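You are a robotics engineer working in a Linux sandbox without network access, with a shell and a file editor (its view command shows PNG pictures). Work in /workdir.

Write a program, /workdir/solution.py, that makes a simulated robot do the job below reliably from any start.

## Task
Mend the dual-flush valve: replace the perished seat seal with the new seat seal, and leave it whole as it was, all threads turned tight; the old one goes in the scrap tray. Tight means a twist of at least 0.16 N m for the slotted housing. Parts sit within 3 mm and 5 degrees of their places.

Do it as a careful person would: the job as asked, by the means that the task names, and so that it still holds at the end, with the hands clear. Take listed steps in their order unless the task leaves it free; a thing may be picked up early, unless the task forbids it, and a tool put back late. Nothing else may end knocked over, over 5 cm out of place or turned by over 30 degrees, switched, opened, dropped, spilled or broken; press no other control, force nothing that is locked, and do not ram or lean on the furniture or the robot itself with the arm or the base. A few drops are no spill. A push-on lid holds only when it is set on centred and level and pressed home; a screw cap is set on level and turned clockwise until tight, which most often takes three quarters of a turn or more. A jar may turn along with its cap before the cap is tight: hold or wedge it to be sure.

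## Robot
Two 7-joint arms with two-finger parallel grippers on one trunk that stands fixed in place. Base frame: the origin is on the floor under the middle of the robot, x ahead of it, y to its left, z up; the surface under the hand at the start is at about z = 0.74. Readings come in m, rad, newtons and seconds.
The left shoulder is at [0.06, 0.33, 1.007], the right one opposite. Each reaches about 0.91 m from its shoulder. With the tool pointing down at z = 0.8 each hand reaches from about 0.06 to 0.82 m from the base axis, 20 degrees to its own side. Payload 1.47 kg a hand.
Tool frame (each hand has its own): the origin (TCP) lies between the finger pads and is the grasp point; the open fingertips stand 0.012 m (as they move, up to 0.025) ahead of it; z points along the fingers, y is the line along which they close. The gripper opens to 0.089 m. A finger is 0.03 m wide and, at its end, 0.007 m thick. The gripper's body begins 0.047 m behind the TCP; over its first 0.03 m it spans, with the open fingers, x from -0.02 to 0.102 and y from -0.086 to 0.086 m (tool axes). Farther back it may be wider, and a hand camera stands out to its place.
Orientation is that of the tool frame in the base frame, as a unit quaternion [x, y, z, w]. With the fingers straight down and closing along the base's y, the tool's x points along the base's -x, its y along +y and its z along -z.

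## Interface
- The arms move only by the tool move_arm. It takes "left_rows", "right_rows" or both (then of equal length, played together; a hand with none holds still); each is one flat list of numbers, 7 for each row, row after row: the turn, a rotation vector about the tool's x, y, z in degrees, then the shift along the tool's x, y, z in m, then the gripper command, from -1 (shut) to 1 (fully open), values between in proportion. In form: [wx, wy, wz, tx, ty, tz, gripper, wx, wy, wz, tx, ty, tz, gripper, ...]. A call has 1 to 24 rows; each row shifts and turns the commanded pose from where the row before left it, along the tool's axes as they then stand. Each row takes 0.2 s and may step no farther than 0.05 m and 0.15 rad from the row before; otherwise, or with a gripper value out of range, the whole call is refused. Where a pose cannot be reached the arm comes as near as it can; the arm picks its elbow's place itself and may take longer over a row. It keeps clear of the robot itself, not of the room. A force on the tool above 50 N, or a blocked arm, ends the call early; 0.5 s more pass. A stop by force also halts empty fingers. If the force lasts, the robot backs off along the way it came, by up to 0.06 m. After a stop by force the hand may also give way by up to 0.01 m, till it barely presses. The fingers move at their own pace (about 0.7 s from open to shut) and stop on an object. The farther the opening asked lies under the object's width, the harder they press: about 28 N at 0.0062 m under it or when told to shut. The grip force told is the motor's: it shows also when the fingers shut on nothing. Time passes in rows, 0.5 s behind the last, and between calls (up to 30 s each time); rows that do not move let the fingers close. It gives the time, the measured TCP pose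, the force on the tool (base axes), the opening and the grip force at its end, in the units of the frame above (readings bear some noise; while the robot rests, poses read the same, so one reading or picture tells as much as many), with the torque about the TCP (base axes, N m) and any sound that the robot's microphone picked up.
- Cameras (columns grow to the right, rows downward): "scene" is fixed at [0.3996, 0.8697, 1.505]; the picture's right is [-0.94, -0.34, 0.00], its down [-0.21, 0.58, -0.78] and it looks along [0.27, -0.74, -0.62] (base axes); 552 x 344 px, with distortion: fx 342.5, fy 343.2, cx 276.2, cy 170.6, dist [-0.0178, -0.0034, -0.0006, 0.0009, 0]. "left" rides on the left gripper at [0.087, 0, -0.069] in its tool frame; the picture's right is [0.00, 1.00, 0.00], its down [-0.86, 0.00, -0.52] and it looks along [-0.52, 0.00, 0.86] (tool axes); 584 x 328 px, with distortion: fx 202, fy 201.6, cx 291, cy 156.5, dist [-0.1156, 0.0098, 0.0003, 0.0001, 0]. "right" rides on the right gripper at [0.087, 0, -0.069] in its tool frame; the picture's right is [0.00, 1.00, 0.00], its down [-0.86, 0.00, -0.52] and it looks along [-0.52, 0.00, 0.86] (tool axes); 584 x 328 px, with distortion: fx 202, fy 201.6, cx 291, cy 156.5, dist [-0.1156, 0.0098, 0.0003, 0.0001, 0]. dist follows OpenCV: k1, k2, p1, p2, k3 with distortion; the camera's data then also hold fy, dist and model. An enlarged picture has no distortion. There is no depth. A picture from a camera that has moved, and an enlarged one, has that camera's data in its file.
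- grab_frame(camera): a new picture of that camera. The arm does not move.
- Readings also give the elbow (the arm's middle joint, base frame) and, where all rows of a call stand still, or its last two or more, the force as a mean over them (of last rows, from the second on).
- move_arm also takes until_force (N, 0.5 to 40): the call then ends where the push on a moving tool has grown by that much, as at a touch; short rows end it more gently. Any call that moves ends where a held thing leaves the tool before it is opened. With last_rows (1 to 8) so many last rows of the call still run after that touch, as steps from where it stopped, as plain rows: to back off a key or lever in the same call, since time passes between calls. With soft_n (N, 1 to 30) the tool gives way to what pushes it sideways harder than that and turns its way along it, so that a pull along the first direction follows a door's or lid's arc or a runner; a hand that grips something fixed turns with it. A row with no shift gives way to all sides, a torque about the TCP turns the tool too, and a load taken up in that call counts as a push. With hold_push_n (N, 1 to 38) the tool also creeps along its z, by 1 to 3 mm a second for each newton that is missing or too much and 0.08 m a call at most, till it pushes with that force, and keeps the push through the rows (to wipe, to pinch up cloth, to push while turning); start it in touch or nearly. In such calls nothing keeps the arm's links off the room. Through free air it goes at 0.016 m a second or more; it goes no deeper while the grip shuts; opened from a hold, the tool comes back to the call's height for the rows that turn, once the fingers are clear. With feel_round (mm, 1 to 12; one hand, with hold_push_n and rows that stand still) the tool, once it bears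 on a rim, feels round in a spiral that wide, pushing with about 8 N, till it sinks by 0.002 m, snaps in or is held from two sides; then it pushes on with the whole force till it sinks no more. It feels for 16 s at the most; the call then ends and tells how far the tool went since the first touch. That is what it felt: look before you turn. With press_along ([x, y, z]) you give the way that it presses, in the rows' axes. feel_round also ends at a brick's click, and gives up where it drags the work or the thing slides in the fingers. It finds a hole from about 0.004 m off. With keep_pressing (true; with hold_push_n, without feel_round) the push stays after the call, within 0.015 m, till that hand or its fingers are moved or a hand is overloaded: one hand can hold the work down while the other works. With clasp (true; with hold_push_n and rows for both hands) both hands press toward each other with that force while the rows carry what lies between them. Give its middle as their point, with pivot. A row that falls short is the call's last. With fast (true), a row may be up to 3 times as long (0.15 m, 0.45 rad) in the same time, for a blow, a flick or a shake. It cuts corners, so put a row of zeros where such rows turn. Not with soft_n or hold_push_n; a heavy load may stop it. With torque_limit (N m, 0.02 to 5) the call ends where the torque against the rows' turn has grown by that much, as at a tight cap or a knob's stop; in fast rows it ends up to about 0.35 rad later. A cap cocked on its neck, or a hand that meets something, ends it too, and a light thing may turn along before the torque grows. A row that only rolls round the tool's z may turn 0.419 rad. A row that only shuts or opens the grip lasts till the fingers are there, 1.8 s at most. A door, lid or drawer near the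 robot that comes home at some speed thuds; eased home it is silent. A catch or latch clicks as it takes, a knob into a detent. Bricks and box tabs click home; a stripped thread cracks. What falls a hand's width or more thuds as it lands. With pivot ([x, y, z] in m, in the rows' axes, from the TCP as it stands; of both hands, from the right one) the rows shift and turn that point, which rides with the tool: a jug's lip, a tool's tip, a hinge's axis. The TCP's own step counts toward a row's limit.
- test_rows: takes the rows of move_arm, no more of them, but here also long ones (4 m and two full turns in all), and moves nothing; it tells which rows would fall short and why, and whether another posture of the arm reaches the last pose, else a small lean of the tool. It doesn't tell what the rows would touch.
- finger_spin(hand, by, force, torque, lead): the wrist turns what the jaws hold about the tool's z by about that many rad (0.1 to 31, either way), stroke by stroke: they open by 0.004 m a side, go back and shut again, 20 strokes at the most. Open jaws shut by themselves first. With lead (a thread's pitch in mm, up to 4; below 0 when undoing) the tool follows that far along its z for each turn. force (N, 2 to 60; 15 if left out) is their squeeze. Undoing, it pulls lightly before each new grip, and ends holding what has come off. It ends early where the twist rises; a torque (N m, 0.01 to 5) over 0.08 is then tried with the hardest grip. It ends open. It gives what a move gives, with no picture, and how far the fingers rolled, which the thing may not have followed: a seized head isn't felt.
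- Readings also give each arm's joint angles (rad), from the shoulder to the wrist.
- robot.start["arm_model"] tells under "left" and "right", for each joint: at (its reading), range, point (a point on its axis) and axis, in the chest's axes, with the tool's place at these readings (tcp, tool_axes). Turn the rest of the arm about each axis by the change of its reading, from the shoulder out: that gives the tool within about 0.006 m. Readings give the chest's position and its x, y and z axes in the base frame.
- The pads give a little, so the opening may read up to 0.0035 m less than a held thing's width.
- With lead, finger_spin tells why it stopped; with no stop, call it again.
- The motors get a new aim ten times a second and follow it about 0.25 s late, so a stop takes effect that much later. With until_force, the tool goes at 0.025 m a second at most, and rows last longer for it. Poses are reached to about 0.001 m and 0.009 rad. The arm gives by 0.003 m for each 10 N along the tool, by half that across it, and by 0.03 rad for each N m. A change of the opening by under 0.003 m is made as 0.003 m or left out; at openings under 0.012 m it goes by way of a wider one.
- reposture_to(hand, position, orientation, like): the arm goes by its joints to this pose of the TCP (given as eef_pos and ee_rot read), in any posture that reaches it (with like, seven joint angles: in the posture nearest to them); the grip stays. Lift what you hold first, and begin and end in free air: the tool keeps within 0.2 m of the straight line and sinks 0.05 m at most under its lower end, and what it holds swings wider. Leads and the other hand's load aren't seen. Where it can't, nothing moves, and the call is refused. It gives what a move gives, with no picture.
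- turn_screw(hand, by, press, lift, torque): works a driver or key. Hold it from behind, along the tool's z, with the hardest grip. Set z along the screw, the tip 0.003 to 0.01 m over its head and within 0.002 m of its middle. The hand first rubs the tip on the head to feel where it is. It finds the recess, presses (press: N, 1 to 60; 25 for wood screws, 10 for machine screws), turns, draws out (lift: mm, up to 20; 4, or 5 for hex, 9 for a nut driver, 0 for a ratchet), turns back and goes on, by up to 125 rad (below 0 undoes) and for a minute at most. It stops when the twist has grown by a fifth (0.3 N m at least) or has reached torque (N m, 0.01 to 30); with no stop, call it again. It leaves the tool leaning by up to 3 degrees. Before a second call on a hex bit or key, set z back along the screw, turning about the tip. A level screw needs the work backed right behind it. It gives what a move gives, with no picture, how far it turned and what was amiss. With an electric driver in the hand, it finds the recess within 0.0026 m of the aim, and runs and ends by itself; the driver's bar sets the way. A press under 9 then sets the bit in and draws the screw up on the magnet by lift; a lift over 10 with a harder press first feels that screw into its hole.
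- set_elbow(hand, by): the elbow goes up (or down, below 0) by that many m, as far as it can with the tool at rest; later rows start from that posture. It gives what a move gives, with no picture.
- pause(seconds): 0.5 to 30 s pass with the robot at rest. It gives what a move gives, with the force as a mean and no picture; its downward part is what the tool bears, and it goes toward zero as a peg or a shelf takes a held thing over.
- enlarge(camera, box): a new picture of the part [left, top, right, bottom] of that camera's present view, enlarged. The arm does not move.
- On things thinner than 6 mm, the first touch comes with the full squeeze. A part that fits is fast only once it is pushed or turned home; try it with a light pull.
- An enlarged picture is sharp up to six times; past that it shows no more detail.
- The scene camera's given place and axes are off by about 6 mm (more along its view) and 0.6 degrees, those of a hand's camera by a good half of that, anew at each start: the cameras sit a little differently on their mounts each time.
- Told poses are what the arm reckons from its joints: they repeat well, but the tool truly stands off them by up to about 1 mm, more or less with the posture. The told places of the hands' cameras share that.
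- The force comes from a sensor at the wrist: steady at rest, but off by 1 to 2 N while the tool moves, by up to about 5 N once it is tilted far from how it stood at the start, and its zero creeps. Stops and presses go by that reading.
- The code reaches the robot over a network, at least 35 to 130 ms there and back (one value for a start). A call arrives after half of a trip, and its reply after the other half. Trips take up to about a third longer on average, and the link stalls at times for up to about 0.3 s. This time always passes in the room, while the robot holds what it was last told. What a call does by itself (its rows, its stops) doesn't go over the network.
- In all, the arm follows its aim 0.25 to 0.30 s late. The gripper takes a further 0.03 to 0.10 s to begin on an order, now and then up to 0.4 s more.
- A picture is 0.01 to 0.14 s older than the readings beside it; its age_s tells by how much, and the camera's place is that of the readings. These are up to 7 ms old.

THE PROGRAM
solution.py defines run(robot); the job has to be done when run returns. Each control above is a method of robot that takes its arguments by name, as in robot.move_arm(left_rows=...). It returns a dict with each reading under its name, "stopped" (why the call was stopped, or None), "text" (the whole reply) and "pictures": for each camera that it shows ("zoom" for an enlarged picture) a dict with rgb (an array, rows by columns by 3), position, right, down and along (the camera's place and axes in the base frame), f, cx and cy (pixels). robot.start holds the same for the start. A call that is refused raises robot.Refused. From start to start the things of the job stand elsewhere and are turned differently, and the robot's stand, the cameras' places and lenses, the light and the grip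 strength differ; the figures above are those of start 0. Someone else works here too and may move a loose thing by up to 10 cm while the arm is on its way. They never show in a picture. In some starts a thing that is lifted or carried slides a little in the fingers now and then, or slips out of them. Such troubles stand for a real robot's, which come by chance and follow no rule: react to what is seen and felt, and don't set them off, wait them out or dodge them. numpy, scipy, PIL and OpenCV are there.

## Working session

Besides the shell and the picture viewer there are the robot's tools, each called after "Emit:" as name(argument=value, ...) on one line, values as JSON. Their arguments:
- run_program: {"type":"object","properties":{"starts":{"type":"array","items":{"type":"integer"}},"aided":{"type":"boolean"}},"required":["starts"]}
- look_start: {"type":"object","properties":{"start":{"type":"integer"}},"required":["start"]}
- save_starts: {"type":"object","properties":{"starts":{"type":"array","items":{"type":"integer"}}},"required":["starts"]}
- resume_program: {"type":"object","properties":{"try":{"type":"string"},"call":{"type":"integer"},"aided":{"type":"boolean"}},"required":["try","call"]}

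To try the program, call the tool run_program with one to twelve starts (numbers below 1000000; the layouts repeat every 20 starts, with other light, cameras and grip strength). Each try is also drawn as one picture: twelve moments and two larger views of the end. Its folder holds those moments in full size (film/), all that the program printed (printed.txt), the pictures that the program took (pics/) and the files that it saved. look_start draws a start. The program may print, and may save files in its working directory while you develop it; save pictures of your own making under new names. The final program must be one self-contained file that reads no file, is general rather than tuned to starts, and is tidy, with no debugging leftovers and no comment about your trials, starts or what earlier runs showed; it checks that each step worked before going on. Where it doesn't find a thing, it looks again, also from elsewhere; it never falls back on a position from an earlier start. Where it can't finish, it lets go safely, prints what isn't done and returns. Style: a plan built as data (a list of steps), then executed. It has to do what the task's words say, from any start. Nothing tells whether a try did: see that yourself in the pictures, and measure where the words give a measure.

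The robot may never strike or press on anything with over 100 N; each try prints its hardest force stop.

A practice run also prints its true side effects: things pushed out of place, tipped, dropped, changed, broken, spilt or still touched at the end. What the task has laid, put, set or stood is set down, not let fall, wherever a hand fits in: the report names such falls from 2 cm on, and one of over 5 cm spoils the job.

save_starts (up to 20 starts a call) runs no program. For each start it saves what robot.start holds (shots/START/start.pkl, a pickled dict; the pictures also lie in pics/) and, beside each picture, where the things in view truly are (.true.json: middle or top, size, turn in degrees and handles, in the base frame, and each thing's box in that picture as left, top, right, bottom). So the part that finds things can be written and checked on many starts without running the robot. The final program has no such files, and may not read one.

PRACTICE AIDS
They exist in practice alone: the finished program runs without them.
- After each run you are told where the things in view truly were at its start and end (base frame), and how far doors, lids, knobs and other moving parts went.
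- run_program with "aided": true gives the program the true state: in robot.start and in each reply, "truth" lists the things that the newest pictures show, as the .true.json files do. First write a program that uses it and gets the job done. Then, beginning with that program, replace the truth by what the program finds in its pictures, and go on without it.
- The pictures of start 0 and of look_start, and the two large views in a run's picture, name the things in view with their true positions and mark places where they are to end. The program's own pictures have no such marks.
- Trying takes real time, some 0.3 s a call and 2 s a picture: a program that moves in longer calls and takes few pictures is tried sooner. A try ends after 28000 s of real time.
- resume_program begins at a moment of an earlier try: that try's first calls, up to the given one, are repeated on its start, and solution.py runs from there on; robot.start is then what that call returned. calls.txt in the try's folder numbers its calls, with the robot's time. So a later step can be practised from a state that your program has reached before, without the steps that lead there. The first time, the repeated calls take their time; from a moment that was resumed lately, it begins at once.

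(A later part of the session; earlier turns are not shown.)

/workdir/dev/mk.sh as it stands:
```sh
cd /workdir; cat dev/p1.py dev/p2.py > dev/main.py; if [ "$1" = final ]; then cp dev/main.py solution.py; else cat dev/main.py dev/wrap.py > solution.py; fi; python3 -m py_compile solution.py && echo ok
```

Emit:
run_program(starts=[500,505,510,511], aided=true)

```text
start 500: the program ran to its end; ended at 774 s after 536 calls; force stops 0; side effects: none; picture: runs/073_start500/film.png
truly, at the start (base frame, m): new seat seal middle [0.623, 0.455, 0.76], turned -83.0 degrees; stop collar middle [0.61, 0.16, 0.934], turned -90.0 degrees; slotted housing middle [0.61, 0.16, 0.865], turned -90.0 degrees; top cap middle [0.61, 0.16, 0.974], turned -90.0 degrees; scrap top [0.612, -0.101, 0.744], turned -57.0 degrees
truly, at the end (base frame, m): new seat seal middle [0.61, 0.16, 0.825], turned -112.0 degrees; lift disc middle [0.61, 0.161, 0.837], turned -83.0 degrees; half-flush float middle [0.61, 0.16, 0.865], turned -88.0 degrees; ballast ring middle [0.611, 0.16, 0.891], turned -84.0 degrees; stop collar middle [0.609, 0.16, 0.934], turned -119.0 degrees; slotted housing middle [0.61, 0.16, 0.865], turned -65.0 degrees; top cap middle [0.61, 0.16, 0.974], turned -80.0 degrees; perished seat seal middle [0.606, -0.093, 0.748], turned -108.0 degrees; scrap top [0.613, -0.101, 0.744], turned -57.0 degrees
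Trouble while trying to take off the stop collar: stopped in row 16 (left hand): the held thing left the tool; the commanded pose is now the measured one
Trouble while trying to take off the stop collar: the stop collar isn't where it seemed to be
Trouble while trying to take off the ballast ring: stopped in row 1 (left hand): the held thing left the tool; the commanded pose is now the measured one
Trouble while trying to take off the ballast ring: stopped in row 8 (left hand): the held thing left the tool; the commanded pose is now the measured one
The valve is mended.

start 505: the program ran to its end; ended at 851 s after 595 calls; force stops 0; side effects: none; picture: runs/073_start505/film.png
truly, at the start (base frame, m): new seat seal middle [0.623, 0.428, 0.76], turned -80.0 degrees; stop collar middle [0.61, 0.16, 0.934], turned -90.0 degrees; slotted housing middle [0.61, 0.16, 0.865], turned -90.0 degrees; top cap middle [0.61, 0.16, 0.974], turned -90.0 degrees; perished seat seal middle [0.61, 0.16, 0.825], turned -90.0 degrees; scrap top [0.593, -0.108, 0.744], turned -75.0 degrees
truly, at the end (base frame, m): new seat seal middle [0.61, 0.16, 0.825], turned -104.0 degrees; lift disc middle [0.61, 0.16, 0.837], turned -103.0 degrees; half-flush float middle [0.611, 0.16, 0.865], turned -90.0 degrees; ballast ring middle [0.61, 0.16, 0.891], turned 5.0 degrees; stop collar middle [0.609, 0.16, 0.934], turned -83.0 degrees; slotted housing middle [0.61, 0.16, 0.865], turned -70.0 degrees; top cap middle [0.61, 0.16, 0.974], turned -79.0 degrees; perished seat seal middle [0.587, -0.102, 0.748], turned -117.0 degrees; scrap top [0.594, -0.108, 0.744], turned -75.0 degrees
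Trouble while trying to take off the ballast ring: stopped in row 14 (left hand): the held thing left the tool; the commanded pose is now the measured one
Trouble while trying to fit the ballast ring: the fingers missed the ballast ring
Trouble while trying to fit the ballast ring: stopped in row 15 (left hand): the held thing left the tool; the commanded pose is now the measured one
Trouble while trying to press on the top cap: stopped in row 6 (left hand): the held thing left the tool; the commanded pose is now the measured one
The valve is mended.

start 510: the program ran to its end; ended at 675 s after 447 calls; force stops 0; side effects: none; picture: runs/073_start510/film.png
truly, at the start (base frame, m): new seat seal middle [0.651, 0.123, 0.76], turned -93.0 degrees; stop collar middle [0.66, -0.19, 0.934], turned -90.0 degrees; slotted housing middle [0.66, -0.19, 0.865], turned -90.0 degrees; top cap middle [0.66, -0.19, 0.974], turned -90.0 degrees; scrap top [0.672, -0.462, 0.744], turned -83.0 degrees
truly, at the end (base frame, m): new seat seal middle [0.66, -0.19, 0.825], turned -118.0 degrees; stop collar middle [0.661, -0.19, 0.934], turned -90.0 degrees; slotted housing middle [0.66, -0.19, 0.865], turned -69.0 degrees; top cap middle [0.66, -0.19, 0.974], turned -90.0 degrees; perished seat seal middle [0.663, -0.461, 0.748], turned -111.0 degrees; scrap top [0.673, -0.462, 0.744], turned -83.0 degrees
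The valve is mended.

start 511: the program ran to its end; ended at 707 s after 465 calls; force stops 0; side effects: none; picture: runs/073_start511/film.png
truly, at the start (base frame, m): new seat seal middle [0.625, 0.311, 0.76], turned -71.0 degrees; stop collar middle [0.61, 0.06, 0.934], turned -90.0 degrees; slotted housing middle [0.61, 0.06, 0.865], turned -90.0 degrees; top cap middle [0.61, 0.06, 0.974], turned -90.0 degrees; scrap top [0.628, -0.193, 0.744], turned -88.0 degrees
truly, at the end (base frame, m): new seat seal middle [0.61, 0.06, 0.825], turned -93.0 degrees; lift disc middle [0.611, 0.06, 0.837], turned -90.0 degrees; stop collar middle [0.611, 0.06, 0.934], turned -90.0 degrees; slotted housing middle [0.61, 0.06, 0.865], turned -89.0 degrees; top cap middle [0.61, 0.06, 0.974], turned -90.0 degrees; perished seat seal middle [0.617, -0.196, 0.748], turned -107.0 degrees; scrap top [0.628, -0.193, 0.744], turned -88.0 degrees
Trouble while trying to fit the housing: a pose was out of reach
The valve is mended.
```

```bash
cd /workdir; ls runs/072_start510/film; ls runs/072_start510/pics | grep png | tr '\n' ' '; echo; awk '$2>470 && $2<700' runs/072_start510/calls.txt | tr '\n' ';'; cat dev/mont.py
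```

```text
00_0s.png
01_35s.png
02_59s.png
03_93s.png
04_135s.png
05_192s.png
06_242s.png
07_338s.png
08_475s.png
09_618s.png
10_686s.png
11_790s.png
000_left.png 000_right.png 000_scene.png 013_zoom.png 017_right.png 022_zoom.png 024_zoom.png 037_zoom.png 046_zoom.png 059_zoom.png 069_zoom.png 122_zoom.png 131_zoom.png 144_zoom.png 152_zoom.png 165_zoom.png 173_zoom.png 185_zoom.png 193_zoom.png 205_zoom.png 209_right.png 223_right.png 224_zoom.png 227_zoom.png 230_zoom.png 231_zoom.png 237_zoom.png 243_zoom.png 248_zoom.png 260_zoom.png 265_zoom.png 266_zoom.png 272_zoom.png 278_zoom.png 282_zoom.png 293_zoom.png 302_zoom.png 303_zoom.png 309_zoom.png 316_zoom.png 319_zoom.png 320_zoom.png 326_zoom.png 332_zoom.png 336_zoom.png 348_zoom.png 353_zoom.png 354_zoom.png 360_zoom.png 366_zoom.png 370_zoom.png 381_zoom.png 386_zoom.png 387_zoom.png 393_zoom.png 399_zoom.png 403_zoom.png 413_zoom.png 435_zoom.png 438_zoom.png 439_zoom.png 444_zoom.png 451_zoom.png 455_zoom.png 501_zoom.png 502_zoom.png 507_zoom.png 514_zoom.png 518_zoom.png 527_zoom.png 532_zoom.png 533_zoom.png 538_zoom.png 545_zoom.png 549_zoom.png 558_zoom.png 
307 470.1 s move_arm;308 470.3 s test_rows;309 472.0 s move_arm;310 472.2 s enlarge;311 472.3 s enlarge;312 473.0 s test_rows;313 474.6 s move_arm;314 477.0 s move_arm;315 481.9 s move_arm;316 482.0 s enlarge;317 482.9 s move_arm;318 485.0 s move_arm;319 486.2 s move_arm;320 488.0 s move_arm;321 489.9 s move_arm;322 490.0 s enlarge;323 490.2 s test_rows;324 493.6 s move_arm;325 494.9 s move_arm;326 495.0 s enlarge;327 496.8 s move_arm;328 497.6 s move_arm;329 500.1 s move_arm;330 505.5 s move_arm;331 507.2 s move_arm;332 508.8 s move_arm;333 509.9 s move_arm;334 510.7 s move_arm;335 512.2 s move_arm;336 512.3 s enlarge;337 512.5 s test_rows;338 513.8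 s move_arm;339 513.9 s test_rows;340 517.5 s move_arm;341 517.7 s enlarge;342 517.9 s enlarge;343 520.7 s test_rows;344 522.3 s move_arm;345 524.4 s move_arm;346 527.4 s move_arm;347 527.6 s enlarge;348 530.5 s move_arm;349 532.2 s move_arm;350 533.4 s move_arm;351 535.2 s move_arm;352 537.1 s move_arm;353 537.2 s enlarge;354 537.4 s test_rows;355 542.1 s move_arm;356 543.3 s move_arm;357 543.5 s enlarge;358 544.4 s move_arm;359 549.9 s move_arm;360 554.9 s move_arm;361 556.2 s move_arm;362 558.3 s pause;363 559.8 s move_arm;364 559.9 s test_rows;365 561.2 s move_arm;366 561.3 s enlarge;367 562.1 s test_rows;368 564.5 s move_arm;369 566.4 s move_arm;370 572.6 s move_arm;371 573.7 s move_arm;372 575.6 s move_arm;373 576.7 s move_arm;374 577.8 s move_arm;375 578.4 s test_rows;376 582.7 s move_arm;377 584.8 s move_arm;378 586.7 s move_arm;379 587.7 s move_arm;380 588.8 s move_arm;381 589.9 s move_arm;382 592.9 s move_arm;383 593.1 s test_rows;384 595.3 s move_arm;385 595.4 s test_rows;386 598.3 s move_arm;387 598.4 s enlarge;388 598.6 s test_rows;389 602.3 s move_arm;390 602.4 s enlarge;391 602.6 s enlarge;392 605.6 s test_rows;393 607.1 s move_arm;394 609.8 s move_arm;395 612.8 s move_arm;396 613.0 s enlarge;397 615.9 s move_arm;398 616.7 s move_arm;399 618.0 s move_arm;400 619.8 s move_arm;401 621.6 s move_arm;402 621.8 s enlarge;403 622.0 s test_rows;404 627.2 s move_arm;405 628.6 s move_arm;406 628.8 s enlarge;407 629.7 s move_arm;408 635.1 s move_arm;409 640.7 s move_arm;410 642.0 s move_arm;411 643.1 s move_arm;412 645.7 s move_arm;413 649.4 s move_arm;414 650.5 s move_arm;415 651.7 s move_arm;416 652.6 s move_arm;417 654.8 s move_arm;418 656.8 s move_arm;419 659.7 s move_arm;420 661.7 s move_arm;421 662.5 s move_arm;422 663.4 s move_arm;423 664.2 s move_arm;424 666.0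 s move_arm;425 670.9 s move_arm;426 672.4 s move_arm;427 673.2 s move_arm;428 676.5 s move_arm;429 677.3 s move_arm;430 678.9 s move_arm;431 684.2 s move_arm;432 685.3 s move_arm;433 686.1 s move_arm;434 689.4 s move_arm;435 690.3 s move_arm;436 691.8 s move_arm;437 696.4 s move_arm;438 697.2 s move_arm;439 698.1 s move_arm;440 699.0 s move_arm;441 699.8 s move_arm;import sys,glob,cv2,numpy as np
run=sys.argv[1]; a,b=map(int,sys.argv[2:4]); cols=int(sys.argv[4]) if len(sys.argv)>4 else 4
F=[f for f in sorted(glob.glob(f'runs/{run}/pics/*.png')) if a<=int(f.split('/')[-1].split('_')[0])<=b]
W=1600//cols; H=W*9//16; T=[]
for f in F:
    im=cv2.resize(cv2.imread(f),(W,H),interpolation=cv2.INTER_AREA); cv2.putText(im,f.split('/')[-1][:-4],(4,16),0,0.55,(0,255,255),2); T.append(im)
while len(T)%cols: T.append(np.zeros((H,W,3),np.uint8))
cv2.imwrite('m.png',np.vstack([np.hstack(T[i:i+cols]) for i in range(0,len(T),cols)]))
```

```bash
cd /workdir; python3 dev/mont.py 072_start510 385 456 4
```

```text
(no output)
```

View /workdir/m.png

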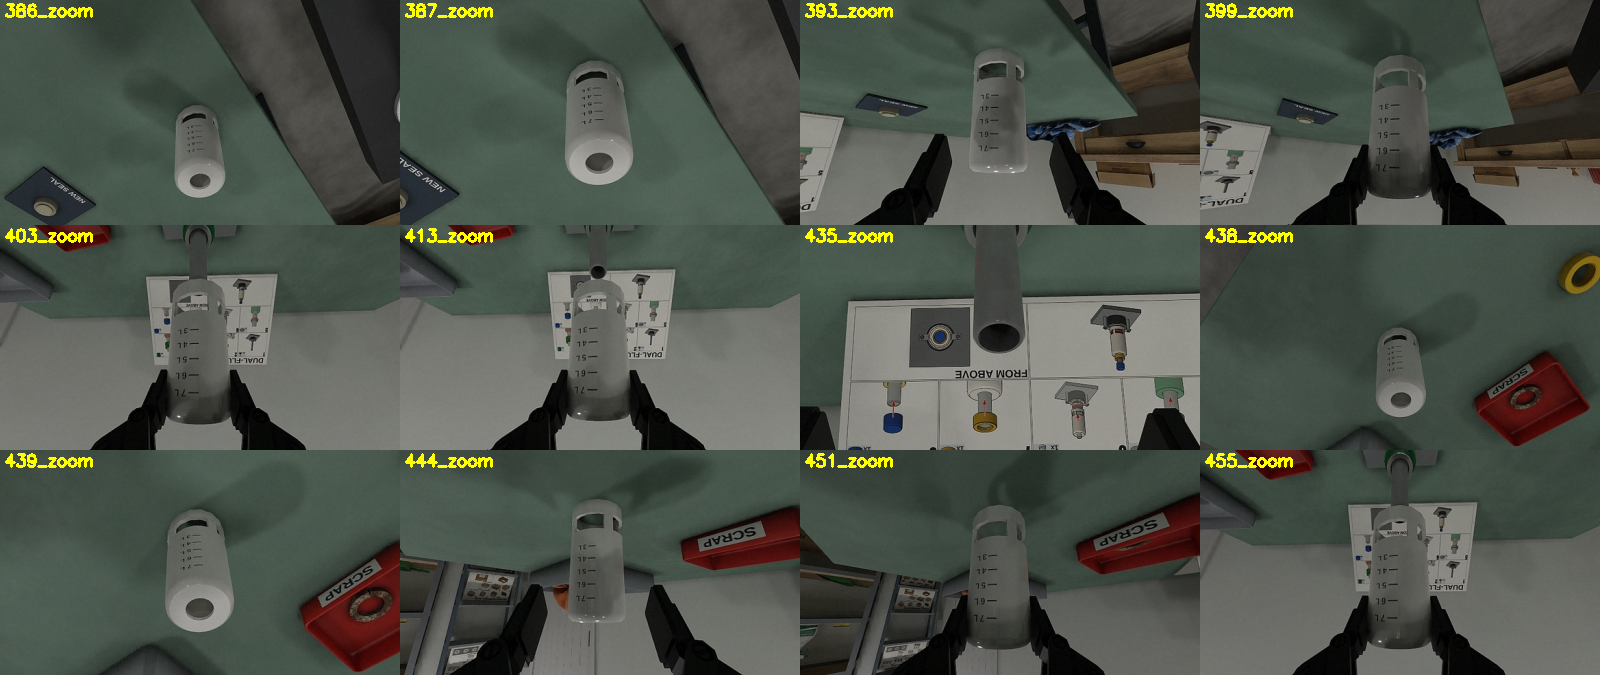

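```bash
cd /workdir; cat > solution.py <<'E'
def run(robot):
    print(robot.start["text"])
    r=robot.grab_frame(camera="right"); print(r.get("truth"))
    r=robot.enlarge(camera="right",box=[200,20,380,130]); 
    r=robot.grab_frame(camera="scene"); print([(t['name'],t.get('centre'),t.get('tilt')) for t in r.get("truth")])
E
```

```text
(no output)
```

Emit:
resume_program(try="072_start510", call=361, aided=true)

```text
start 510: the program ran to its end; ended at 557 s after 3 calls; force stops 0; side effects: dv housing is still touched; picture: runs/074_start510/film.png
truly, at the start (base frame, m): new seat seal middle [0.651, 0.123, 0.76], turned -93.0 degrees; stop collar middle [0.66, -0.19, 0.934], turned -90.0 degrees; slotted housing middle [0.66, -0.19, 0.865], turned -90.0 degrees; top cap middle [0.66, -0.19, 0.974], turned -90.0 degrees; scrap top [0.672, -0.462, 0.744], turned -83.0 degrees
truly, at the end (base frame, m): new seat seal middle [0.659, -0.19, 0.825], turned -118.0 degrees; lift disc middle [0.661, -0.19, 0.837], turned -90.0 degrees; half-flush float middle [0.66, -0.189, 0.865], turned -71.0 degrees; ballast ring middle [0.66, -0.19, 0.891], turned -90.0 degrees; stop collar middle [0.522, -0.349, 0.749], turned -105.0 degrees; slotted housing middle [0.664, -0.19, 0.945], turned -73.0 degrees; perished seat seal middle [0.664, -0.462, 0.748], turned -111.0 degrees; scrap top [0.673, -0.462, 0.744], turned -83.0 degrees; repair stand middle [0.66, -0.19, 0.859], turned -90.0 degrees; dual-flush valve leaflet middle [0.947, -0.159, 0.873], turned -91.0 degrees; scrap tray middle [0.673, -0.462, 0.757], turned -83.0 degrees; new seal board middle [0.64, 0.123, 0.75], turned -93.0 degrees
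d): the force on the tool changed by as much as was asked; the commanded pose now lies on the row's line, as far along as the tool got
[{'name': 'new seat seal', 'centre': [0.659, -0.19, 0.825], 'size': [0.048, 0.048, 0.008], 'yaw': -118.0, 'tilt': 0, 'foot_top_z': [0.821, 0.829]}, {'name': 'lift disc', 'centre': [0.661, -0.19, 0.837], 'size': [0.046, 0.046, 0.016], 'yaw': -90.0, 'tilt': 0, 'foot_top_z': [0.829, 0.845]}, {'name': 'half-flush float', 'centre': [0.66, -0.189, 0.865], 'size': [0.045, 0.045, 0.04], 'yaw': -71.0, 'tilt': 1, 'foot_top_z': [0.845, 0.885]}, {'name': 'ballast ring', 'centre': [0.66, -0.19, 0.891], 'size': [0.036, 0.036, 0.012], 'yaw': -90.0, 'tilt': 1, 'foot_top_z': [0.885, 0.897]}, {'name': 'stop collar', 'centre': [0.522, -0.349, 0.749], 'size': [0.038, 0.038, 0.018], 'yaw': -105.0, 'tilt': 0, 'foot_top_z': [0.74, 0.758]}, {'name': 'slotted housing', 'centre': [0.664, -0.19, 0.945], 'size': [0.059, 0.059, 0.12], 'yaw': -73.0, 'tilt': 1, 'foot_top_z': [0.884, 1.005]}, {'name': 'top cap', 'centre': [0.482, -0.128, 0.751], 'size': [0.031, 0.031, 0.022], 'yaw': -78.0, 'tilt': 0, 'foot_top_z': [0.74, 0.762]}, {'name': 'perished seat seal', 'centre': [0.664, -0.462, 0.748], 'size': [0.048, 0.048, 0.008], 'yaw': -111.0, 'tilt': 0, 'foot_top_z': [0.744, 0.752]}, {'name': 'scrap', 'top': [0.673, -0.462, 0.744], 'size': [0.124, 0.124], 'yaw': -83.0}, {'name': 'repair stand', 'centre': [0.66, -0.19, 0.859], 'size': [0.16, 0.16, 0.239], 'yaw': -90.0, 'tilt': 0, 'foot_top_z': [0.74, 0.979]}, {'name': 'dual-flush valve leaflet', 'centre': [0.947, -0.159, 0.873], 'size': [0.42, 0.193, 0.265], 'yaw': -91.0, 'tilt': 0, 'foot_top_z': [0.74, 1.005]}, {'name': 'scrap tray', 'centre': [0.673, -0.462, 0.757], 'size': [0.13, 0.13, 0.035], 'yaw': -83.0, 'tilt': 0, 'foot_top_z':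 [0.74, 0.775]}, {'name': 'new seal board', 'centre': [0.64, 0.123, 0.75], 'size': [0.11, 0.12, 0.021], 'yaw': -93.0, 'tilt': 0, 'foot_top_z': [0.74, 0.761]}]
[('new seat seal', [0.659, -0.19, 0.825], 0), ('lift disc', [0.661, -0.19, 0.837], 0), ('half-flush float', [0.66, -0.189, 0.865], 1), ('ballast ring', [0.66, -0.19, 0.891], 1), ('stop collar', [0.522, -0.349, 0.749], 0), ('slotted housing', [0.664, -0.19, 0.945], 1), ('perished seat seal', [0.664, -0.462, 0.748], 0), ('scrap', None, None), ('repair stand', [0.66, -0.19, 0.859], 0), ('dual-flush valve leaflet', [0.947, -0.159, 0.873], 0), ('scrap tray', [0.673, -0.462, 0.757], 0), ('new seal board', [0.64, 0.123, 0.75], 0)]
```

```bash
cd /workdir; sh dev/mk.sh
```

```text
ok
```

Emit:
run_program(starts=[332,333,334,335,336,337,338,339,340,341,342,343], aided=true)

```text
start 332: the program ran to its end; ended at 673 s after 452 calls; force stops 0; side effects: none; picture: runs/075_start332/film.png
truly, at the start (base frame, m): new seat seal middle [0.623, 0.573, 0.76], turned -108.0 degrees; stop collar middle [0.61, 0.26, 0.934], turned -90.0 degrees; slotted housing middle [0.61, 0.26, 0.865], turned -90.0 degrees; top cap middle [0.61, 0.26, 0.974], turned -90.0 degrees; scrap top [0.673, 0.003, 0.744], turned -80.0 degrees
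truly, at the end (base frame, m): new seat seal middle [0.61, 0.26, 0.825], turned -138.0 degrees; half-flush float middle [0.61, 0.259, 0.865], turned -91.0 degrees; stop collar middle [0.61, 0.259, 0.934], turned -91.0 degrees; slotted housing middle [0.61, 0.26, 0.865], turned -69.0 degrees; top cap middle [0.61, 0.26, 0.974], turned -91.0 degrees; perished seat seal middle [0.671, 0.007, 0.748], turned -120.0 degrees; scrap top [0.674, 0.002, 0.744], turned -80.0 degrees
The valve is mended.

start 333: the program ran to its end; ended at 803 s after 526 calls; force stops 0; side effects: none; picture: runs/075_start333/film.png
truly, at the start (base frame, m): new seat seal middle [0.723, 0.448, 0.76], turned -121.0 degrees; stop collar middle [0.71, 0.16, 0.934], turned -90.0 degrees; slotted housing middle [0.71, 0.16, 0.865], turned -90.0 degrees; top cap middle [0.71, 0.16, 0.974], turned -90.0 degrees; scrap top [0.703, -0.156, 0.744], turned -112.0 degrees
truly, at the end (base frame, m): new seat seal middle [0.71, 0.159, 0.825], turned -145.0 degrees; lift disc middle [0.711, 0.16, 0.837], turned -91.0 degrees; stop collar middle [0.709, 0.16, 0.934], turned -121.0 degrees; slotted housing middle [0.71, 0.16, 0.865], turned -69.0 degrees; top cap middle [0.71, 0.16, 0.974], turned -77.0 degrees; perished seat seal middle [0.696, -0.158, 0.748], turned -104.0 degrees; scrap top [0.703, -0.155, 0.744], turned -112.0 degrees
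Trouble while trying to take off the stop collar: stopped in row 1 (left hand): the held thing left the tool; the commanded pose is now the measured one
Trouble while trying to take off the float: stopped in row 1 (left hand): the held thing left the tool; the commanded pose is now the measured one
Trouble while trying to press on the top cap: the top cap isn't where it seemed to be
The valve is mended.

start 334: the program ran to its end; ended at 733 s after 494 calls; force stops 0; side effects: none; picture: runs/075_start334/film.png
truly, at the start (base frame, m): new seat seal middle [0.597, 0.277, 0.76], turned -55.0 degrees; stop collar middle [0.61, -0.04, 0.934], turned -90.0 degrees; slotted housing middle [0.61, -0.04, 0.865], turned -90.0 degrees; top cap middle [0.61, -0.04, 0.974], turned -90.0 degrees; perished seat seal middle [0.61, -0.04, 0.825], turned -90.0 degrees; scrap top [0.652, -0.28, 0.744], turned -89.0 degrees
truly, at the end (base frame, m): new seat seal middle [0.609, -0.04, 0.825], turned -79.0 degrees; stop collar middle [0.61, -0.04, 0.934], turned -69.0 degrees; slotted housing middle [0.61, -0.04, 0.865], turned -67.0 degrees; top cap middle [0.61, -0.04, 0.974], turned -90.0 degrees; perished seat seal middle [0.644, -0.28, 0.748], turned -113.0 degrees; scrap top [0.653, -0.28, 0.744], turned -89.0 degrees
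Trouble while trying to fit the stop collar: the stop collar doesn't sit right in the fingers
Trouble while getting clear: stopped in row 24 (right hand): the held thing left the tool; the commanded pose is now the measured one
The valve is mended.

start 335: the program ran to its end; ended at 663 s after 449 calls; force stops 0; side effects: none; picture: runs/075_start335/film.png
truly, at the start (base frame, m): new seat seal middle [0.664, 0.159, 0.76], turned -109.0 degrees; stop collar middle [0.66, -0.09, 0.934], turned -90.0 degrees; slotted housing middle [0.66, -0.09, 0.865], turned -90.0 degrees; top cap middle [0.66, -0.09, 0.974], turned -90.0 degrees; scrap top [0.686, -0.385, 0.744], turned -80.0 degrees
truly, at the end (base frame, m): new seat seal middle [0.66, -0.09, 0.825], turned -136.0 degrees; stop collar middle [0.66, -0.09, 0.934], turned -91.0 degrees; slotted housing middle [0.66, -0.09, 0.865], turned -70.0 degrees; top cap middle [0.66, -0.09, 0.974], turned -91.0 degrees; perished seat seal middle [0.679, -0.386, 0.748], turned -119.0 degrees; scrap top [0.687, -0.385, 0.744], turned -80.0 degrees
The valve is mended.

start 336: the program ran to its end; ended at 694 s after 464 calls; force stops 0; side effects: none; picture: runs/075_start336/film.png
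truly, at the start (base frame, m): new seat seal middle [0.613, 0.221, 0.76], turned -112.0 degrees; stop collar middle [0.61, -0.09, 0.934], turned -90.0 degrees; slotted housing middle [0.61, -0.09, 0.865], turned -90.0 degrees; top cap middle [0.61, -0.09, 0.974], turned -90.0 degrees; scrap top [0.605, -0.351, 0.744], turned -94.0 degrees
truly, at the end (base frame, m): new seat seal middle [0.61, -0.089, 0.825], turned -140.0 degrees; stop collar middle [0.61, -0.09, 0.934], turned -91.0 degrees; slotted housing middle [0.61, -0.09, 0.865], turned -72.0 degrees; top cap middle [0.61, -0.09, 0.974], turned -91.0 degrees; perished seat seal middle [0.597, -0.351, 0.748], turned -118.0 degrees; scrap top [0.605, -0.351, 0.744], turned -94.0 degrees
The valve is mended.

start 337: the program ran to its end; ended at 676 s after 449 calls; force stops 0; side effects: none; picture: runs/075_start337/film.png
truly, at the start (base frame, m): new seat seal middle [0.696, 0.206, 0.76], turned -103.0 degrees; stop collar middle [0.66, -0.09, 0.934], turned -90.0 degrees; slotted housing middle [0.66, -0.09, 0.865], turned -90.0 degrees; top cap middle [0.66, -0.09, 0.974], turned -90.0 degrees; scrap top [0.647, -0.353, 0.744], turned -95.0 degrees
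truly, at the end (base frame, m): new seat seal middle [0.659, -0.089, 0.825], turned -127.0 degrees; stop collar middle [0.66, -0.089, 0.934], turned -90.0 degrees; slotted housing middle [0.66, -0.09, 0.865], turned -69.0 degrees; top cap middle [0.66, -0.09, 0.974], turned -90.0 degrees; perished seat seal middle [0.638, -0.353, 0.748], turned -116.0 degrees; scrap top [0.647, -0.353, 0.744], turned -95.0 degrees
The valve is mended.

start 338: the program ran to its end; ended at 700 s after 458 calls; force stops 0; side effects: none; picture: runs/075_start338/film.png
truly, at the start (base frame, m): new seat seal middle [0.646, 0.307, 0.76], turned -70.0 degrees; stop collar middle [0.61, 0.01, 0.934], turned -90.0 degrees; slotted housing middle [0.61, 0.01, 0.865], turned -90.0 degrees; top cap middle [0.61, 0.01, 0.974], turned -90.0 degrees; scrap top [0.594, -0.237, 0.744], turned -67.0 degrees
truly, at the end (base frame, m): new seat seal middle [0.609, 0.01, 0.825], turned -97.0 degrees; lift disc middle [0.61, 0.01, 0.837], turned -91.0 degrees; stop collar middle [0.61, 0.01, 0.934], turned -92.0 degrees; slotted housing middle [0.61, 0.01, 0.865], turned -70.0 degrees; top cap middle [0.61, 0.01, 0.974], turned -91.0 degrees; perished seat seal middle [0.587, -0.241, 0.748], turned -110.0 degrees; scrap top [0.595, -0.236, 0.744], turned -67.0 degrees
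The valve is mended.

start 339: the program ran to its end; ended at 686 s after 481 calls; force stops 0; side effects: none; picture: runs/075_start339/film.png
truly, at the start (base frame, m): new seat seal middle [0.658, 0.099, 0.76], turned -81.0 degrees; stop collar middle [0.66, -0.19, 0.934], turned -90.0 degrees; slotted housing middle [0.66, -0.19, 0.865], turned -90.0 degrees; top cap middle [0.66, -0.19, 0.974], turned -90.0 degrees; perished seat seal middle [0.66, -0.19, 0.825], turned -90.0 degrees; scrap top [0.641, -0.515, 0.744], turned -76.0 degrees
truly, at the end (base frame, m): new seat seal middle [0.659, -0.189, 0.825], turned -104.0 degrees; stop collar middle [0.66, -0.189, 0.934], turned -90.0 degrees; slotted housing middle [0.66, -0.19, 0.865], turned -65.0 degrees; top cap middle [0.66, -0.19, 0.974], turned -90.0 degrees; perished seat seal middle [0.634, -0.512, 0.748], turned -111.0 degrees; scrap top [0.642, -0.515, 0.744], turned -76.0 degrees
Trouble while trying to fit the float: the half-flush float isn't where it seemed to be
The valve is mended.

start 340: the program ran to its end; ended at 715 s after 480 calls; force stops 0; side effects: none; picture: runs/075_start340/film.png
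truly, at the start (base frame, m): new seat seal middle [0.623, 0.455, 0.76], turned -83.0 degrees; stop collar middle [0.61, 0.16, 0.934], turned -90.0 degrees; slotted housing middle [0.61, 0.16, 0.865], turned -90.0 degrees; top cap middle [0.61, 0.16, 0.974], turned -90.0 degrees; scrap top [0.612, -0.101, 0.744], turned -57.0 degrees
truly, at the end (base frame, m): new seat seal middle [0.609, 0.16, 0.825], turned -113.0 degrees; lift disc middle [0.61, 0.16, 0.837], turned -89.0 degrees; half-flush float middle [0.611, 0.16, 0.865], turned -90.0 degrees; ballast ring middle [0.611, 0.161, 0.891], turned -89.0 degrees; stop collar middle [0.611, 0.16, 0.934], turned -90.0 degrees; slotted housing middle [0.61, 0.16, 0.865], turned -67.0 degrees; top cap middle [0.61, 0.16, 0.974], turned -111.0 degrees; perished seat seal middle [0.606, -0.095, 0.748], turned -112.0 degrees; scrap top [0.613, -0.102, 0.744], turned -57.0 degrees
Trouble while trying to press on the top cap: the top cap isn't where it seemed to be
The valve is mended.

start 341: the program ran to its end; ended at 698 s after 449 calls; force stops 0; side effects: none; picture: runs/075_start341/film.png
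truly, at the start (base frame, m): new seat seal middle [0.684, 0.12, 0.76], turned -103.0 degrees; stop collar middle [0.66, -0.19, 0.934], turned -90.0 degrees; slotted housing middle [0.66, -0.19, 0.865], turned -90.0 degrees; top cap middle [0.66, -0.19, 0.974], turned -90.0 degrees; scrap top [0.666, -0.514, 0.744], turned -127.0 degrees
truly, at the end (base frame, m): new seat seal middle [0.66, -0.19, 0.825], turned -133.0 degrees; stop collar middle [0.661, -0.189, 0.934], turned -89.0 degrees; slotted housing middle [0.66, -0.19, 0.865], turned -67.0 degrees; top cap middle [0.66, -0.19, 0.974], turned -90.0 degrees; perished seat seal middle [0.659, -0.512, 0.748], turned -118.0 degrees; scrap top [0.667, -0.514, 0.744], turned -127.0 degrees
The valve is mended.

start 342: the program ran to its end; ended at 661 s after 456 calls; force stops 0; side effects: none; picture: runs/075_start342/film.png
truly, at the start (base frame, m): new seat seal middle [0.599, 0.245, 0.76], turned -64.0 degrees; stop collar middle [0.61, -0.04, 0.934], turned -90.0 degrees; slotted housing middle [0.61, -0.04, 0.865], turned -90.0 degrees; top cap middle [0.61, -0.04, 0.974], turned -90.0 degrees; scrap top [0.649, -0.351, 0.744], turned -115.0 degrees
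truly, at the end (base frame, m): new seat seal middle [0.61, -0.039, 0.825], turned -90.0 degrees; stop collar middle [0.61, -0.04, 0.934], turned -90.0 degrees; slotted housing middle [0.61, -0.04, 0.865], turned -68.0 degrees; top cap middle [0.61, -0.04, 0.974], turned -90.0 degrees; perished seat seal middle [0.641, -0.351, 0.748], turned -120.0 degrees; scrap top [0.649, -0.351, 0.744], turned -115.0 degrees
The valve is mended.

start 343: the program ran to its end; ended at 678 s after 451 calls; force stops 0; side effects: none; picture: runs/075_start343/film.png
truly, at the start (base frame, m): new seat seal middle [0.608, 0.276, 0.76], turned -63.0 degrees; stop collar middle [0.61, -0.04, 0.934], turned -90.0 degrees; slotted housing middle [0.61, -0.04, 0.865], turned -90.0 degrees; top cap middle [0.61, -0.04, 0.974], turned -90.0 degrees; scrap top [0.659, -0.313, 0.744], turned -70.0 degrees
truly, at the end (base frame, m): new seat seal middle [0.609, -0.04, 0.825], turned -92.0 degrees; stop collar middle [0.611, -0.04, 0.934], turned -91.0 degrees; slotted housing middle [0.61, -0.04, 0.865], turned -65.0 degrees; top cap middle [0.61, -0.04, 0.974], turned -90.0 degrees; perished seat seal middle [0.653, -0.317, 0.748], turned -116.0 degrees; scrap top [0.659, -0.313, 0.744], turned -70.0 degrees
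The valve is mended.
```

Emit:
run_program(starts=[344,345,346,347,348,349,350,351,352,353,354,355], aided=true)

```text
start 344: the program ran to its end; ended at 696 s after 463 calls; force stops 0; side effects: none; picture: runs/076_start344/film.png
truly, at the start (base frame, m): new seat seal middle [0.676, 0.093, 0.76], turned -84.0 degrees; stop collar middle [0.66, -0.19, 0.934], turned -90.0 degrees; slotted housing middle [0.66, -0.19, 0.865], turned -90.0 degrees; top cap middle [0.66, -0.19, 0.974], turned -90.0 degrees; scrap top [0.68, -0.416, 0.744], turned -89.0 degrees
truly, at the end (base frame, m): new seat seal middle [0.66, -0.19, 0.825], turned -104.0 degrees; stop collar middle [0.661, -0.19, 0.934], turned -90.0 degrees; slotted housing middle [0.66, -0.19, 0.865], turned -67.0 degrees; top cap middle [0.66, -0.19, 0.974], turned -89.0 degrees; perished seat seal middle [0.669, -0.415, 0.748], turned -111.0 degrees; scrap top [0.681, -0.416, 0.744], turned -89.0 degrees
The valve is mended.

start 345: the program ran to its end; ended at 702 s after 455 calls; force stops 0; side effects: none; picture: runs/076_start345/film.png
truly, at the start (base frame, m): new seat seal middle [0.623, 0.428, 0.76], turned -80.0 degrees; stop collar middle [0.61, 0.16, 0.934], turned -90.0 degrees; slotted housing middle [0.61, 0.16, 0.865], turned -90.0 degrees; top cap middle [0.61, 0.16, 0.974], turned -90.0 degrees; scrap top [0.593, -0.108, 0.744], turned -75.0 degrees
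truly, at the end (base frame, m): new seat seal middle [0.61, 0.16, 0.825], turned -106.0 degrees; lift disc middle [0.61, 0.16, 0.837], turned -88.0 degrees; half-flush float middle [0.609, 0.16, 0.865], turned -91.0 degrees; ballast ring middle [0.609, 0.16, 0.891], turned -90.0 degrees; stop collar middle [0.611, 0.16, 0.934], turned -91.0 degrees; slotted housing middle [0.61, 0.16, 0.865], turned -69.0 degrees; top cap middle [0.61, 0.16, 0.974], turned -90.0 degrees; perished seat seal middle [0.587, -0.102, 0.748], turned -118.0 degrees; scrap top [0.594, -0.108, 0.744], turned -75.0 degrees
The valve is mended.

start 346: the program ran to its end; ended at 942 s after 635 calls; force stops 0; side effects: none; picture: runs/076_start346/film.png
truly, at the start (base frame, m): new seat seal middle [0.654, -0.03, 0.76], turned -91.0 degrees; stop collar middle [0.61, -0.34, 0.934], turned -90.0 degrees; slotted housing middle [0.61, -0.34, 0.865], turned -90.0 degrees; top cap middle [0.61, -0.34, 0.974], turned -90.0 degrees; perished seat seal middle [0.61, -0.34, 0.825], turned -90.0 degrees; scrap top [0.592, -0.584, 0.744], turned -75.0 degrees
truly, at the end (base frame, m): new seat seal middle [0.609, -0.342, 0.825], turned -118.0 degrees; stop collar middle [0.608, -0.341, 0.934], turned -90.0 degrees; slotted housing middle [0.609, -0.342, 0.865], turned -62.0 degrees; top cap middle [0.609, -0.342, 0.974], turned 91.0 degrees; perished seat seal middle [0.585, -0.581, 0.748], turned -107.0 degrees; scrap top [0.592, -0.584, 0.744], turned -75.0 degrees
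Trouble while trying to take off the lift disc: stopped in row 5 (right hand): the held thing left the tool; the commanded pose is now the measured one
Trouble while trying to fit the housing: the slotted housing doesn't sit right in the fingers
Trouble while getting clear: something is in the hand's way
Trouble while trying to fit the housing: the slotted housing doesn't go over the tube
The valve is mended.

start 347: the program ran to its end; ended at 693 s after 462 calls; force stops 0; side effects: none; picture: runs/076_start347/film.png
truly, at the start (base frame, m): new seat seal middle [0.642, 0.372, 0.76], turned -82.0 degrees; stop collar middle [0.61, 0.06, 0.934], turned -90.0 degrees; slotted housing middle [0.61, 0.06, 0.865], turned -90.0 degrees; top cap middle [0.61, 0.06, 0.974], turned -90.0 degrees; scrap top [0.657, -0.233, 0.744], turned -59.0 degrees
truly, at the end (base frame, m): new seat seal middle [0.61, 0.059, 0.825], turned -113.0 degrees; lift disc middle [0.611, 0.059, 0.837], turned -89.0 degrees; stop collar middle [0.61, 0.059, 0.934], turned -89.0 degrees; slotted housing middle [0.61, 0.06, 0.865], turned -68.0 degrees; top cap middle [0.61, 0.06, 0.974], turned -90.0 degrees; perished seat seal middle [0.651, -0.239, 0.748], turned -114.0 degrees; scrap top [0.657, -0.233, 0.744], turned -59.0 degrees
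The valve is mended.

start 348: the program ran to its end; ended at 743 s after 490 calls; force stops 0; side effects: none; picture: runs/076_start348/film.png
truly, at the start (base frame, m): new seat seal middle [0.659, 0.198, 0.76], turned -94.0 degrees; stop collar middle [0.66, -0.09, 0.934], turned -90.0 degrees; slotted housing middle [0.66, -0.09, 0.865], turned -90.0 degrees; top cap middle [0.66, -0.09, 0.974], turned -90.0 degrees; scrap top [0.647, -0.344, 0.744], turned -64.0 degrees
truly, at the end (base frame, m): new seat seal middle [0.66, -0.089, 0.825], turned -118.0 degrees; stop collar middle [0.66, -0.09, 0.934], turned -91.0 degrees; slotted housing middle [0.66, -0.09, 0.865], turned -87.0 degrees; top cap middle [0.66, -0.09, 0.974], turned -90.0 degrees; perished seat seal middle [0.639, -0.346, 0.748], turned -107.0 degrees; scrap top [0.647, -0.344, 0.744], turned -64.0 degrees
Trouble while trying to fit the ballast ring: stopped in row 6 (right hand): the held thing left the tool; the commanded pose is now the measured one
The valve is mended.

start 349: the program ran to its end; ended at 707 s after 462 calls; force stops 0; side effects: none; picture: runs/076_start349/film.png
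truly, at the start (base frame, m): new seat seal middle [0.634, 0.261, 0.76], turned -99.0 degrees; stop collar middle [0.61, -0.04, 0.934], turned -90.0 degrees; slotted housing middle [0.61, -0.04, 0.865], turned -90.0 degrees; top cap middle [0.61, -0.04, 0.974], turned -90.0 degrees; scrap top [0.617, -0.266, 0.744], turned -74.0 degrees
truly, at the end (base frame, m): new seat seal middle [0.609, -0.04, 0.825], turned -124.0 degrees; stop collar middle [0.61, -0.04, 0.934], turned -90.0 degrees; slotted housing middle [0.61, -0.04, 0.865], turned -66.0 degrees; top cap middle [0.61, -0.04, 0.974], turned -89.0 degrees; perished seat seal middle [0.609, -0.268, 0.748], turned -111.0 degrees; scrap top [0.618, -0.267, 0.744], turned -74.0 degrees
The valve is mended.

start 350: the program ran to its end; ended at 688 s after 467 calls; force stops 0; side effects: none; picture: runs/076_start350/film.png
truly, at the start (base frame, m): new seat seal middle [0.651, 0.122, 0.76], turned -93.0 degrees; stop collar middle [0.66, -0.19, 0.934], turned -90.0 degrees; slotted housing middle [0.66, -0.19, 0.865], turned -90.0 degrees; top cap middle [0.66, -0.19, 0.974], turned -90.0 degrees; scrap top [0.672, -0.462, 0.744], turned -83.0 degrees
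truly, at the end (base frame, m): new seat seal middle [0.659, -0.19, 0.825], turned -118.0 degrees; stop collar middle [0.66, -0.19, 0.934], turned -90.0 degrees; slotted housing middle [0.66, -0.19, 0.865], turned -69.0 degrees; top cap middle [0.66, -0.19, 0.974], turned -90.0 degrees; perished seat seal middle [0.665, -0.463, 0.748], turned -114.0 degrees; scrap top [0.672, -0.462, 0.744], turned -83.0 degrees
The valve is mended.

start 351: the program ran to its end; ended at 750 s after 484 calls; force stops 0; side effects: none; picture: runs/076_start351/film.png
truly, at the start (base frame, m): new seat seal middle [0.625, 0.311, 0.76], turned -71.0 degrees; stop collar middle [0.61, 0.06, 0.934], turned -90.0 degrees; slotted housing middle [0.61, 0.06, 0.865], turned -90.0 degrees; top cap middle [0.61, 0.06, 0.974], turned -90.0 degrees; scrap top [0.628, -0.193, 0.744], turned -88.0 degrees
truly, at the end (base frame, m): new seat seal middle [0.61, 0.06, 0.825], turned -93.0 degrees; lift disc middle [0.61, 0.059, 0.837], turned -89.0 degrees; stop collar middle [0.611, 0.06, 0.934], turned -90.0 degrees; slotted housing middle [0.61, 0.06, 0.865], turned -88.0 degrees; top cap middle [0.61, 0.06, 0.974], turned -90.0 degrees; perished seat seal middle [0.618, -0.197, 0.748], turned -110.0 degrees; scrap top [0.628, -0.194, 0.744], turned -88.0 degrees
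Trouble while trying to fit the ballast ring: the ballast ring isn't where it seemed to be
Trouble while trying to fit the housing: a pose was out of reach
The valve is mended.

start 352: the program ran to its end; ended at 689 s after 448 calls; force stops 0; side effects: none; picture: runs/076_start352/film.png
truly, at the start (base frame, m): new seat seal middle [0.623, 0.573, 0.76], turned -108.0 degrees; stop collar middle [0.61, 0.26, 0.934], turned -90.0 degrees; slotted housing middle [0.61, 0.26, 0.865], turned -90.0 degrees; top cap middle [0.61, 0.26, 0.974], turned -90.0 degrees; scrap top [0.673, 0.003, 0.744], turned -80.0 degrees
truly, at the end (base frame, m): new seat seal middle [0.61, 0.259, 0.825], turned -138.0 degrees; half-flush float middle [0.61, 0.259, 0.865], turned -90.0 degrees; stop collar middle [0.611, 0.26, 0.934], turned -90.0 degrees; slotted housing middle [0.61, 0.26, 0.865], turned -70.0 degrees; top cap middle [0.61, 0.26, 0.974], turned -91.0 degrees; perished seat seal middle [0.669, 0.007, 0.748], turned -121.0 degrees; scrap top [0.674, 0.003, 0.744], turned -80.0 degrees
The valve is mended.

start 353: the program ran to its end; ended at 651 s after 448 calls; force stops 0; side effects: none; picture: runs/076_start353/film.png
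truly, at the start (base frame, m): new seat seal middle [0.723, 0.448, 0.76], turned -121.0 degrees; stop collar middle [0.71, 0.16, 0.934], turned -90.0 degrees; slotted housing middle [0.71, 0.16, 0.865], turned -90.0 degrees; top cap middle [0.71, 0.16, 0.974], turned -90.0 degrees; scrap top [0.703, -0.156, 0.744], turned -112.0 degrees
truly, at the end (base frame, m): new seat seal middle [0.709, 0.16, 0.825], turned -145.0 degrees; lift disc middle [0.71, 0.16, 0.837], turned -90.0 degrees; stop collar middle [0.71, 0.16, 0.934], turned -90.0 degrees; slotted housing middle [0.71, 0.16, 0.865], turned -88.0 degrees; top cap middle [0.71, 0.16, 0.974], turned -91.0 degrees; perished seat seal middle [0.692, -0.16, 0.748], turned -105.0 degrees; scrap top [0.703, -0.155, 0.744], turned -112.0 degrees
The valve is mended.

start 354: the program ran to its end; ended at 840 s after 558 calls; force stops 0; side effects: none; picture: runs/076_start354/film.png
truly, at the start (base frame, m): new seat seal middle [0.597, 0.278, 0.76], turned -55.0 degrees; stop collar middle [0.61, -0.04, 0.934], turned -90.0 degrees; slotted housing middle [0.61, -0.04, 0.865], turned -90.0 degrees; top cap middle [0.61, -0.04, 0.974], turned -90.0 degrees; scrap top [0.653, -0.28, 0.744], turned -89.0 degrees
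truly, at the end (base frame, m): new seat seal middle [0.609, -0.04, 0.825], turned -84.0 degrees; stop collar middle [0.611, -0.04, 0.934], turned -91.0 degrees; slotted housing middle [0.61, -0.04, 0.865], turned -66.0 degrees; top cap middle [0.61, -0.04, 0.974], turned -98.0 degrees; perished seat seal middle [0.643, -0.282, 0.748], turned -113.0 degrees; scrap top [0.653, -0.28, 0.744], turned -89.0 degrees
Trouble while trying to fit the housing: the slotted housing doesn't sit right in the fingers
The valve is mended.

start 355: the program ran to its end; ended at 713 s after 448 calls; force stops 0; side effects: none; picture: runs/076_start355/film.png
truly, at the start (base frame, m): new seat seal middle [0.664, 0.159, 0.76], turned -109.0 degrees; stop collar middle [0.66, -0.09, 0.934], turned -90.0 degrees; slotted housing middle [0.66, -0.09, 0.865], turned -90.0 degrees; top cap middle [0.66, -0.09, 0.974], turned -90.0 degrees; scrap top [0.686, -0.385, 0.744], turned -80.0 degrees
truly, at the end (base frame, m): new seat seal middle [0.66, -0.09, 0.825], turned -135.0 degrees; stop collar middle [0.659, -0.09, 0.934], turned -90.0 degrees; slotted housing middle [0.66, -0.09, 0.865], turned -68.0 degrees; top cap middle [0.66, -0.09, 0.974], turned -90.0 degrees; perished seat seal middle [0.68, -0.389, 0.748], turned -119.0 degrees; scrap top [0.687, -0.385, 0.744], turned -80.0 degrees
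The valve is mended.
```

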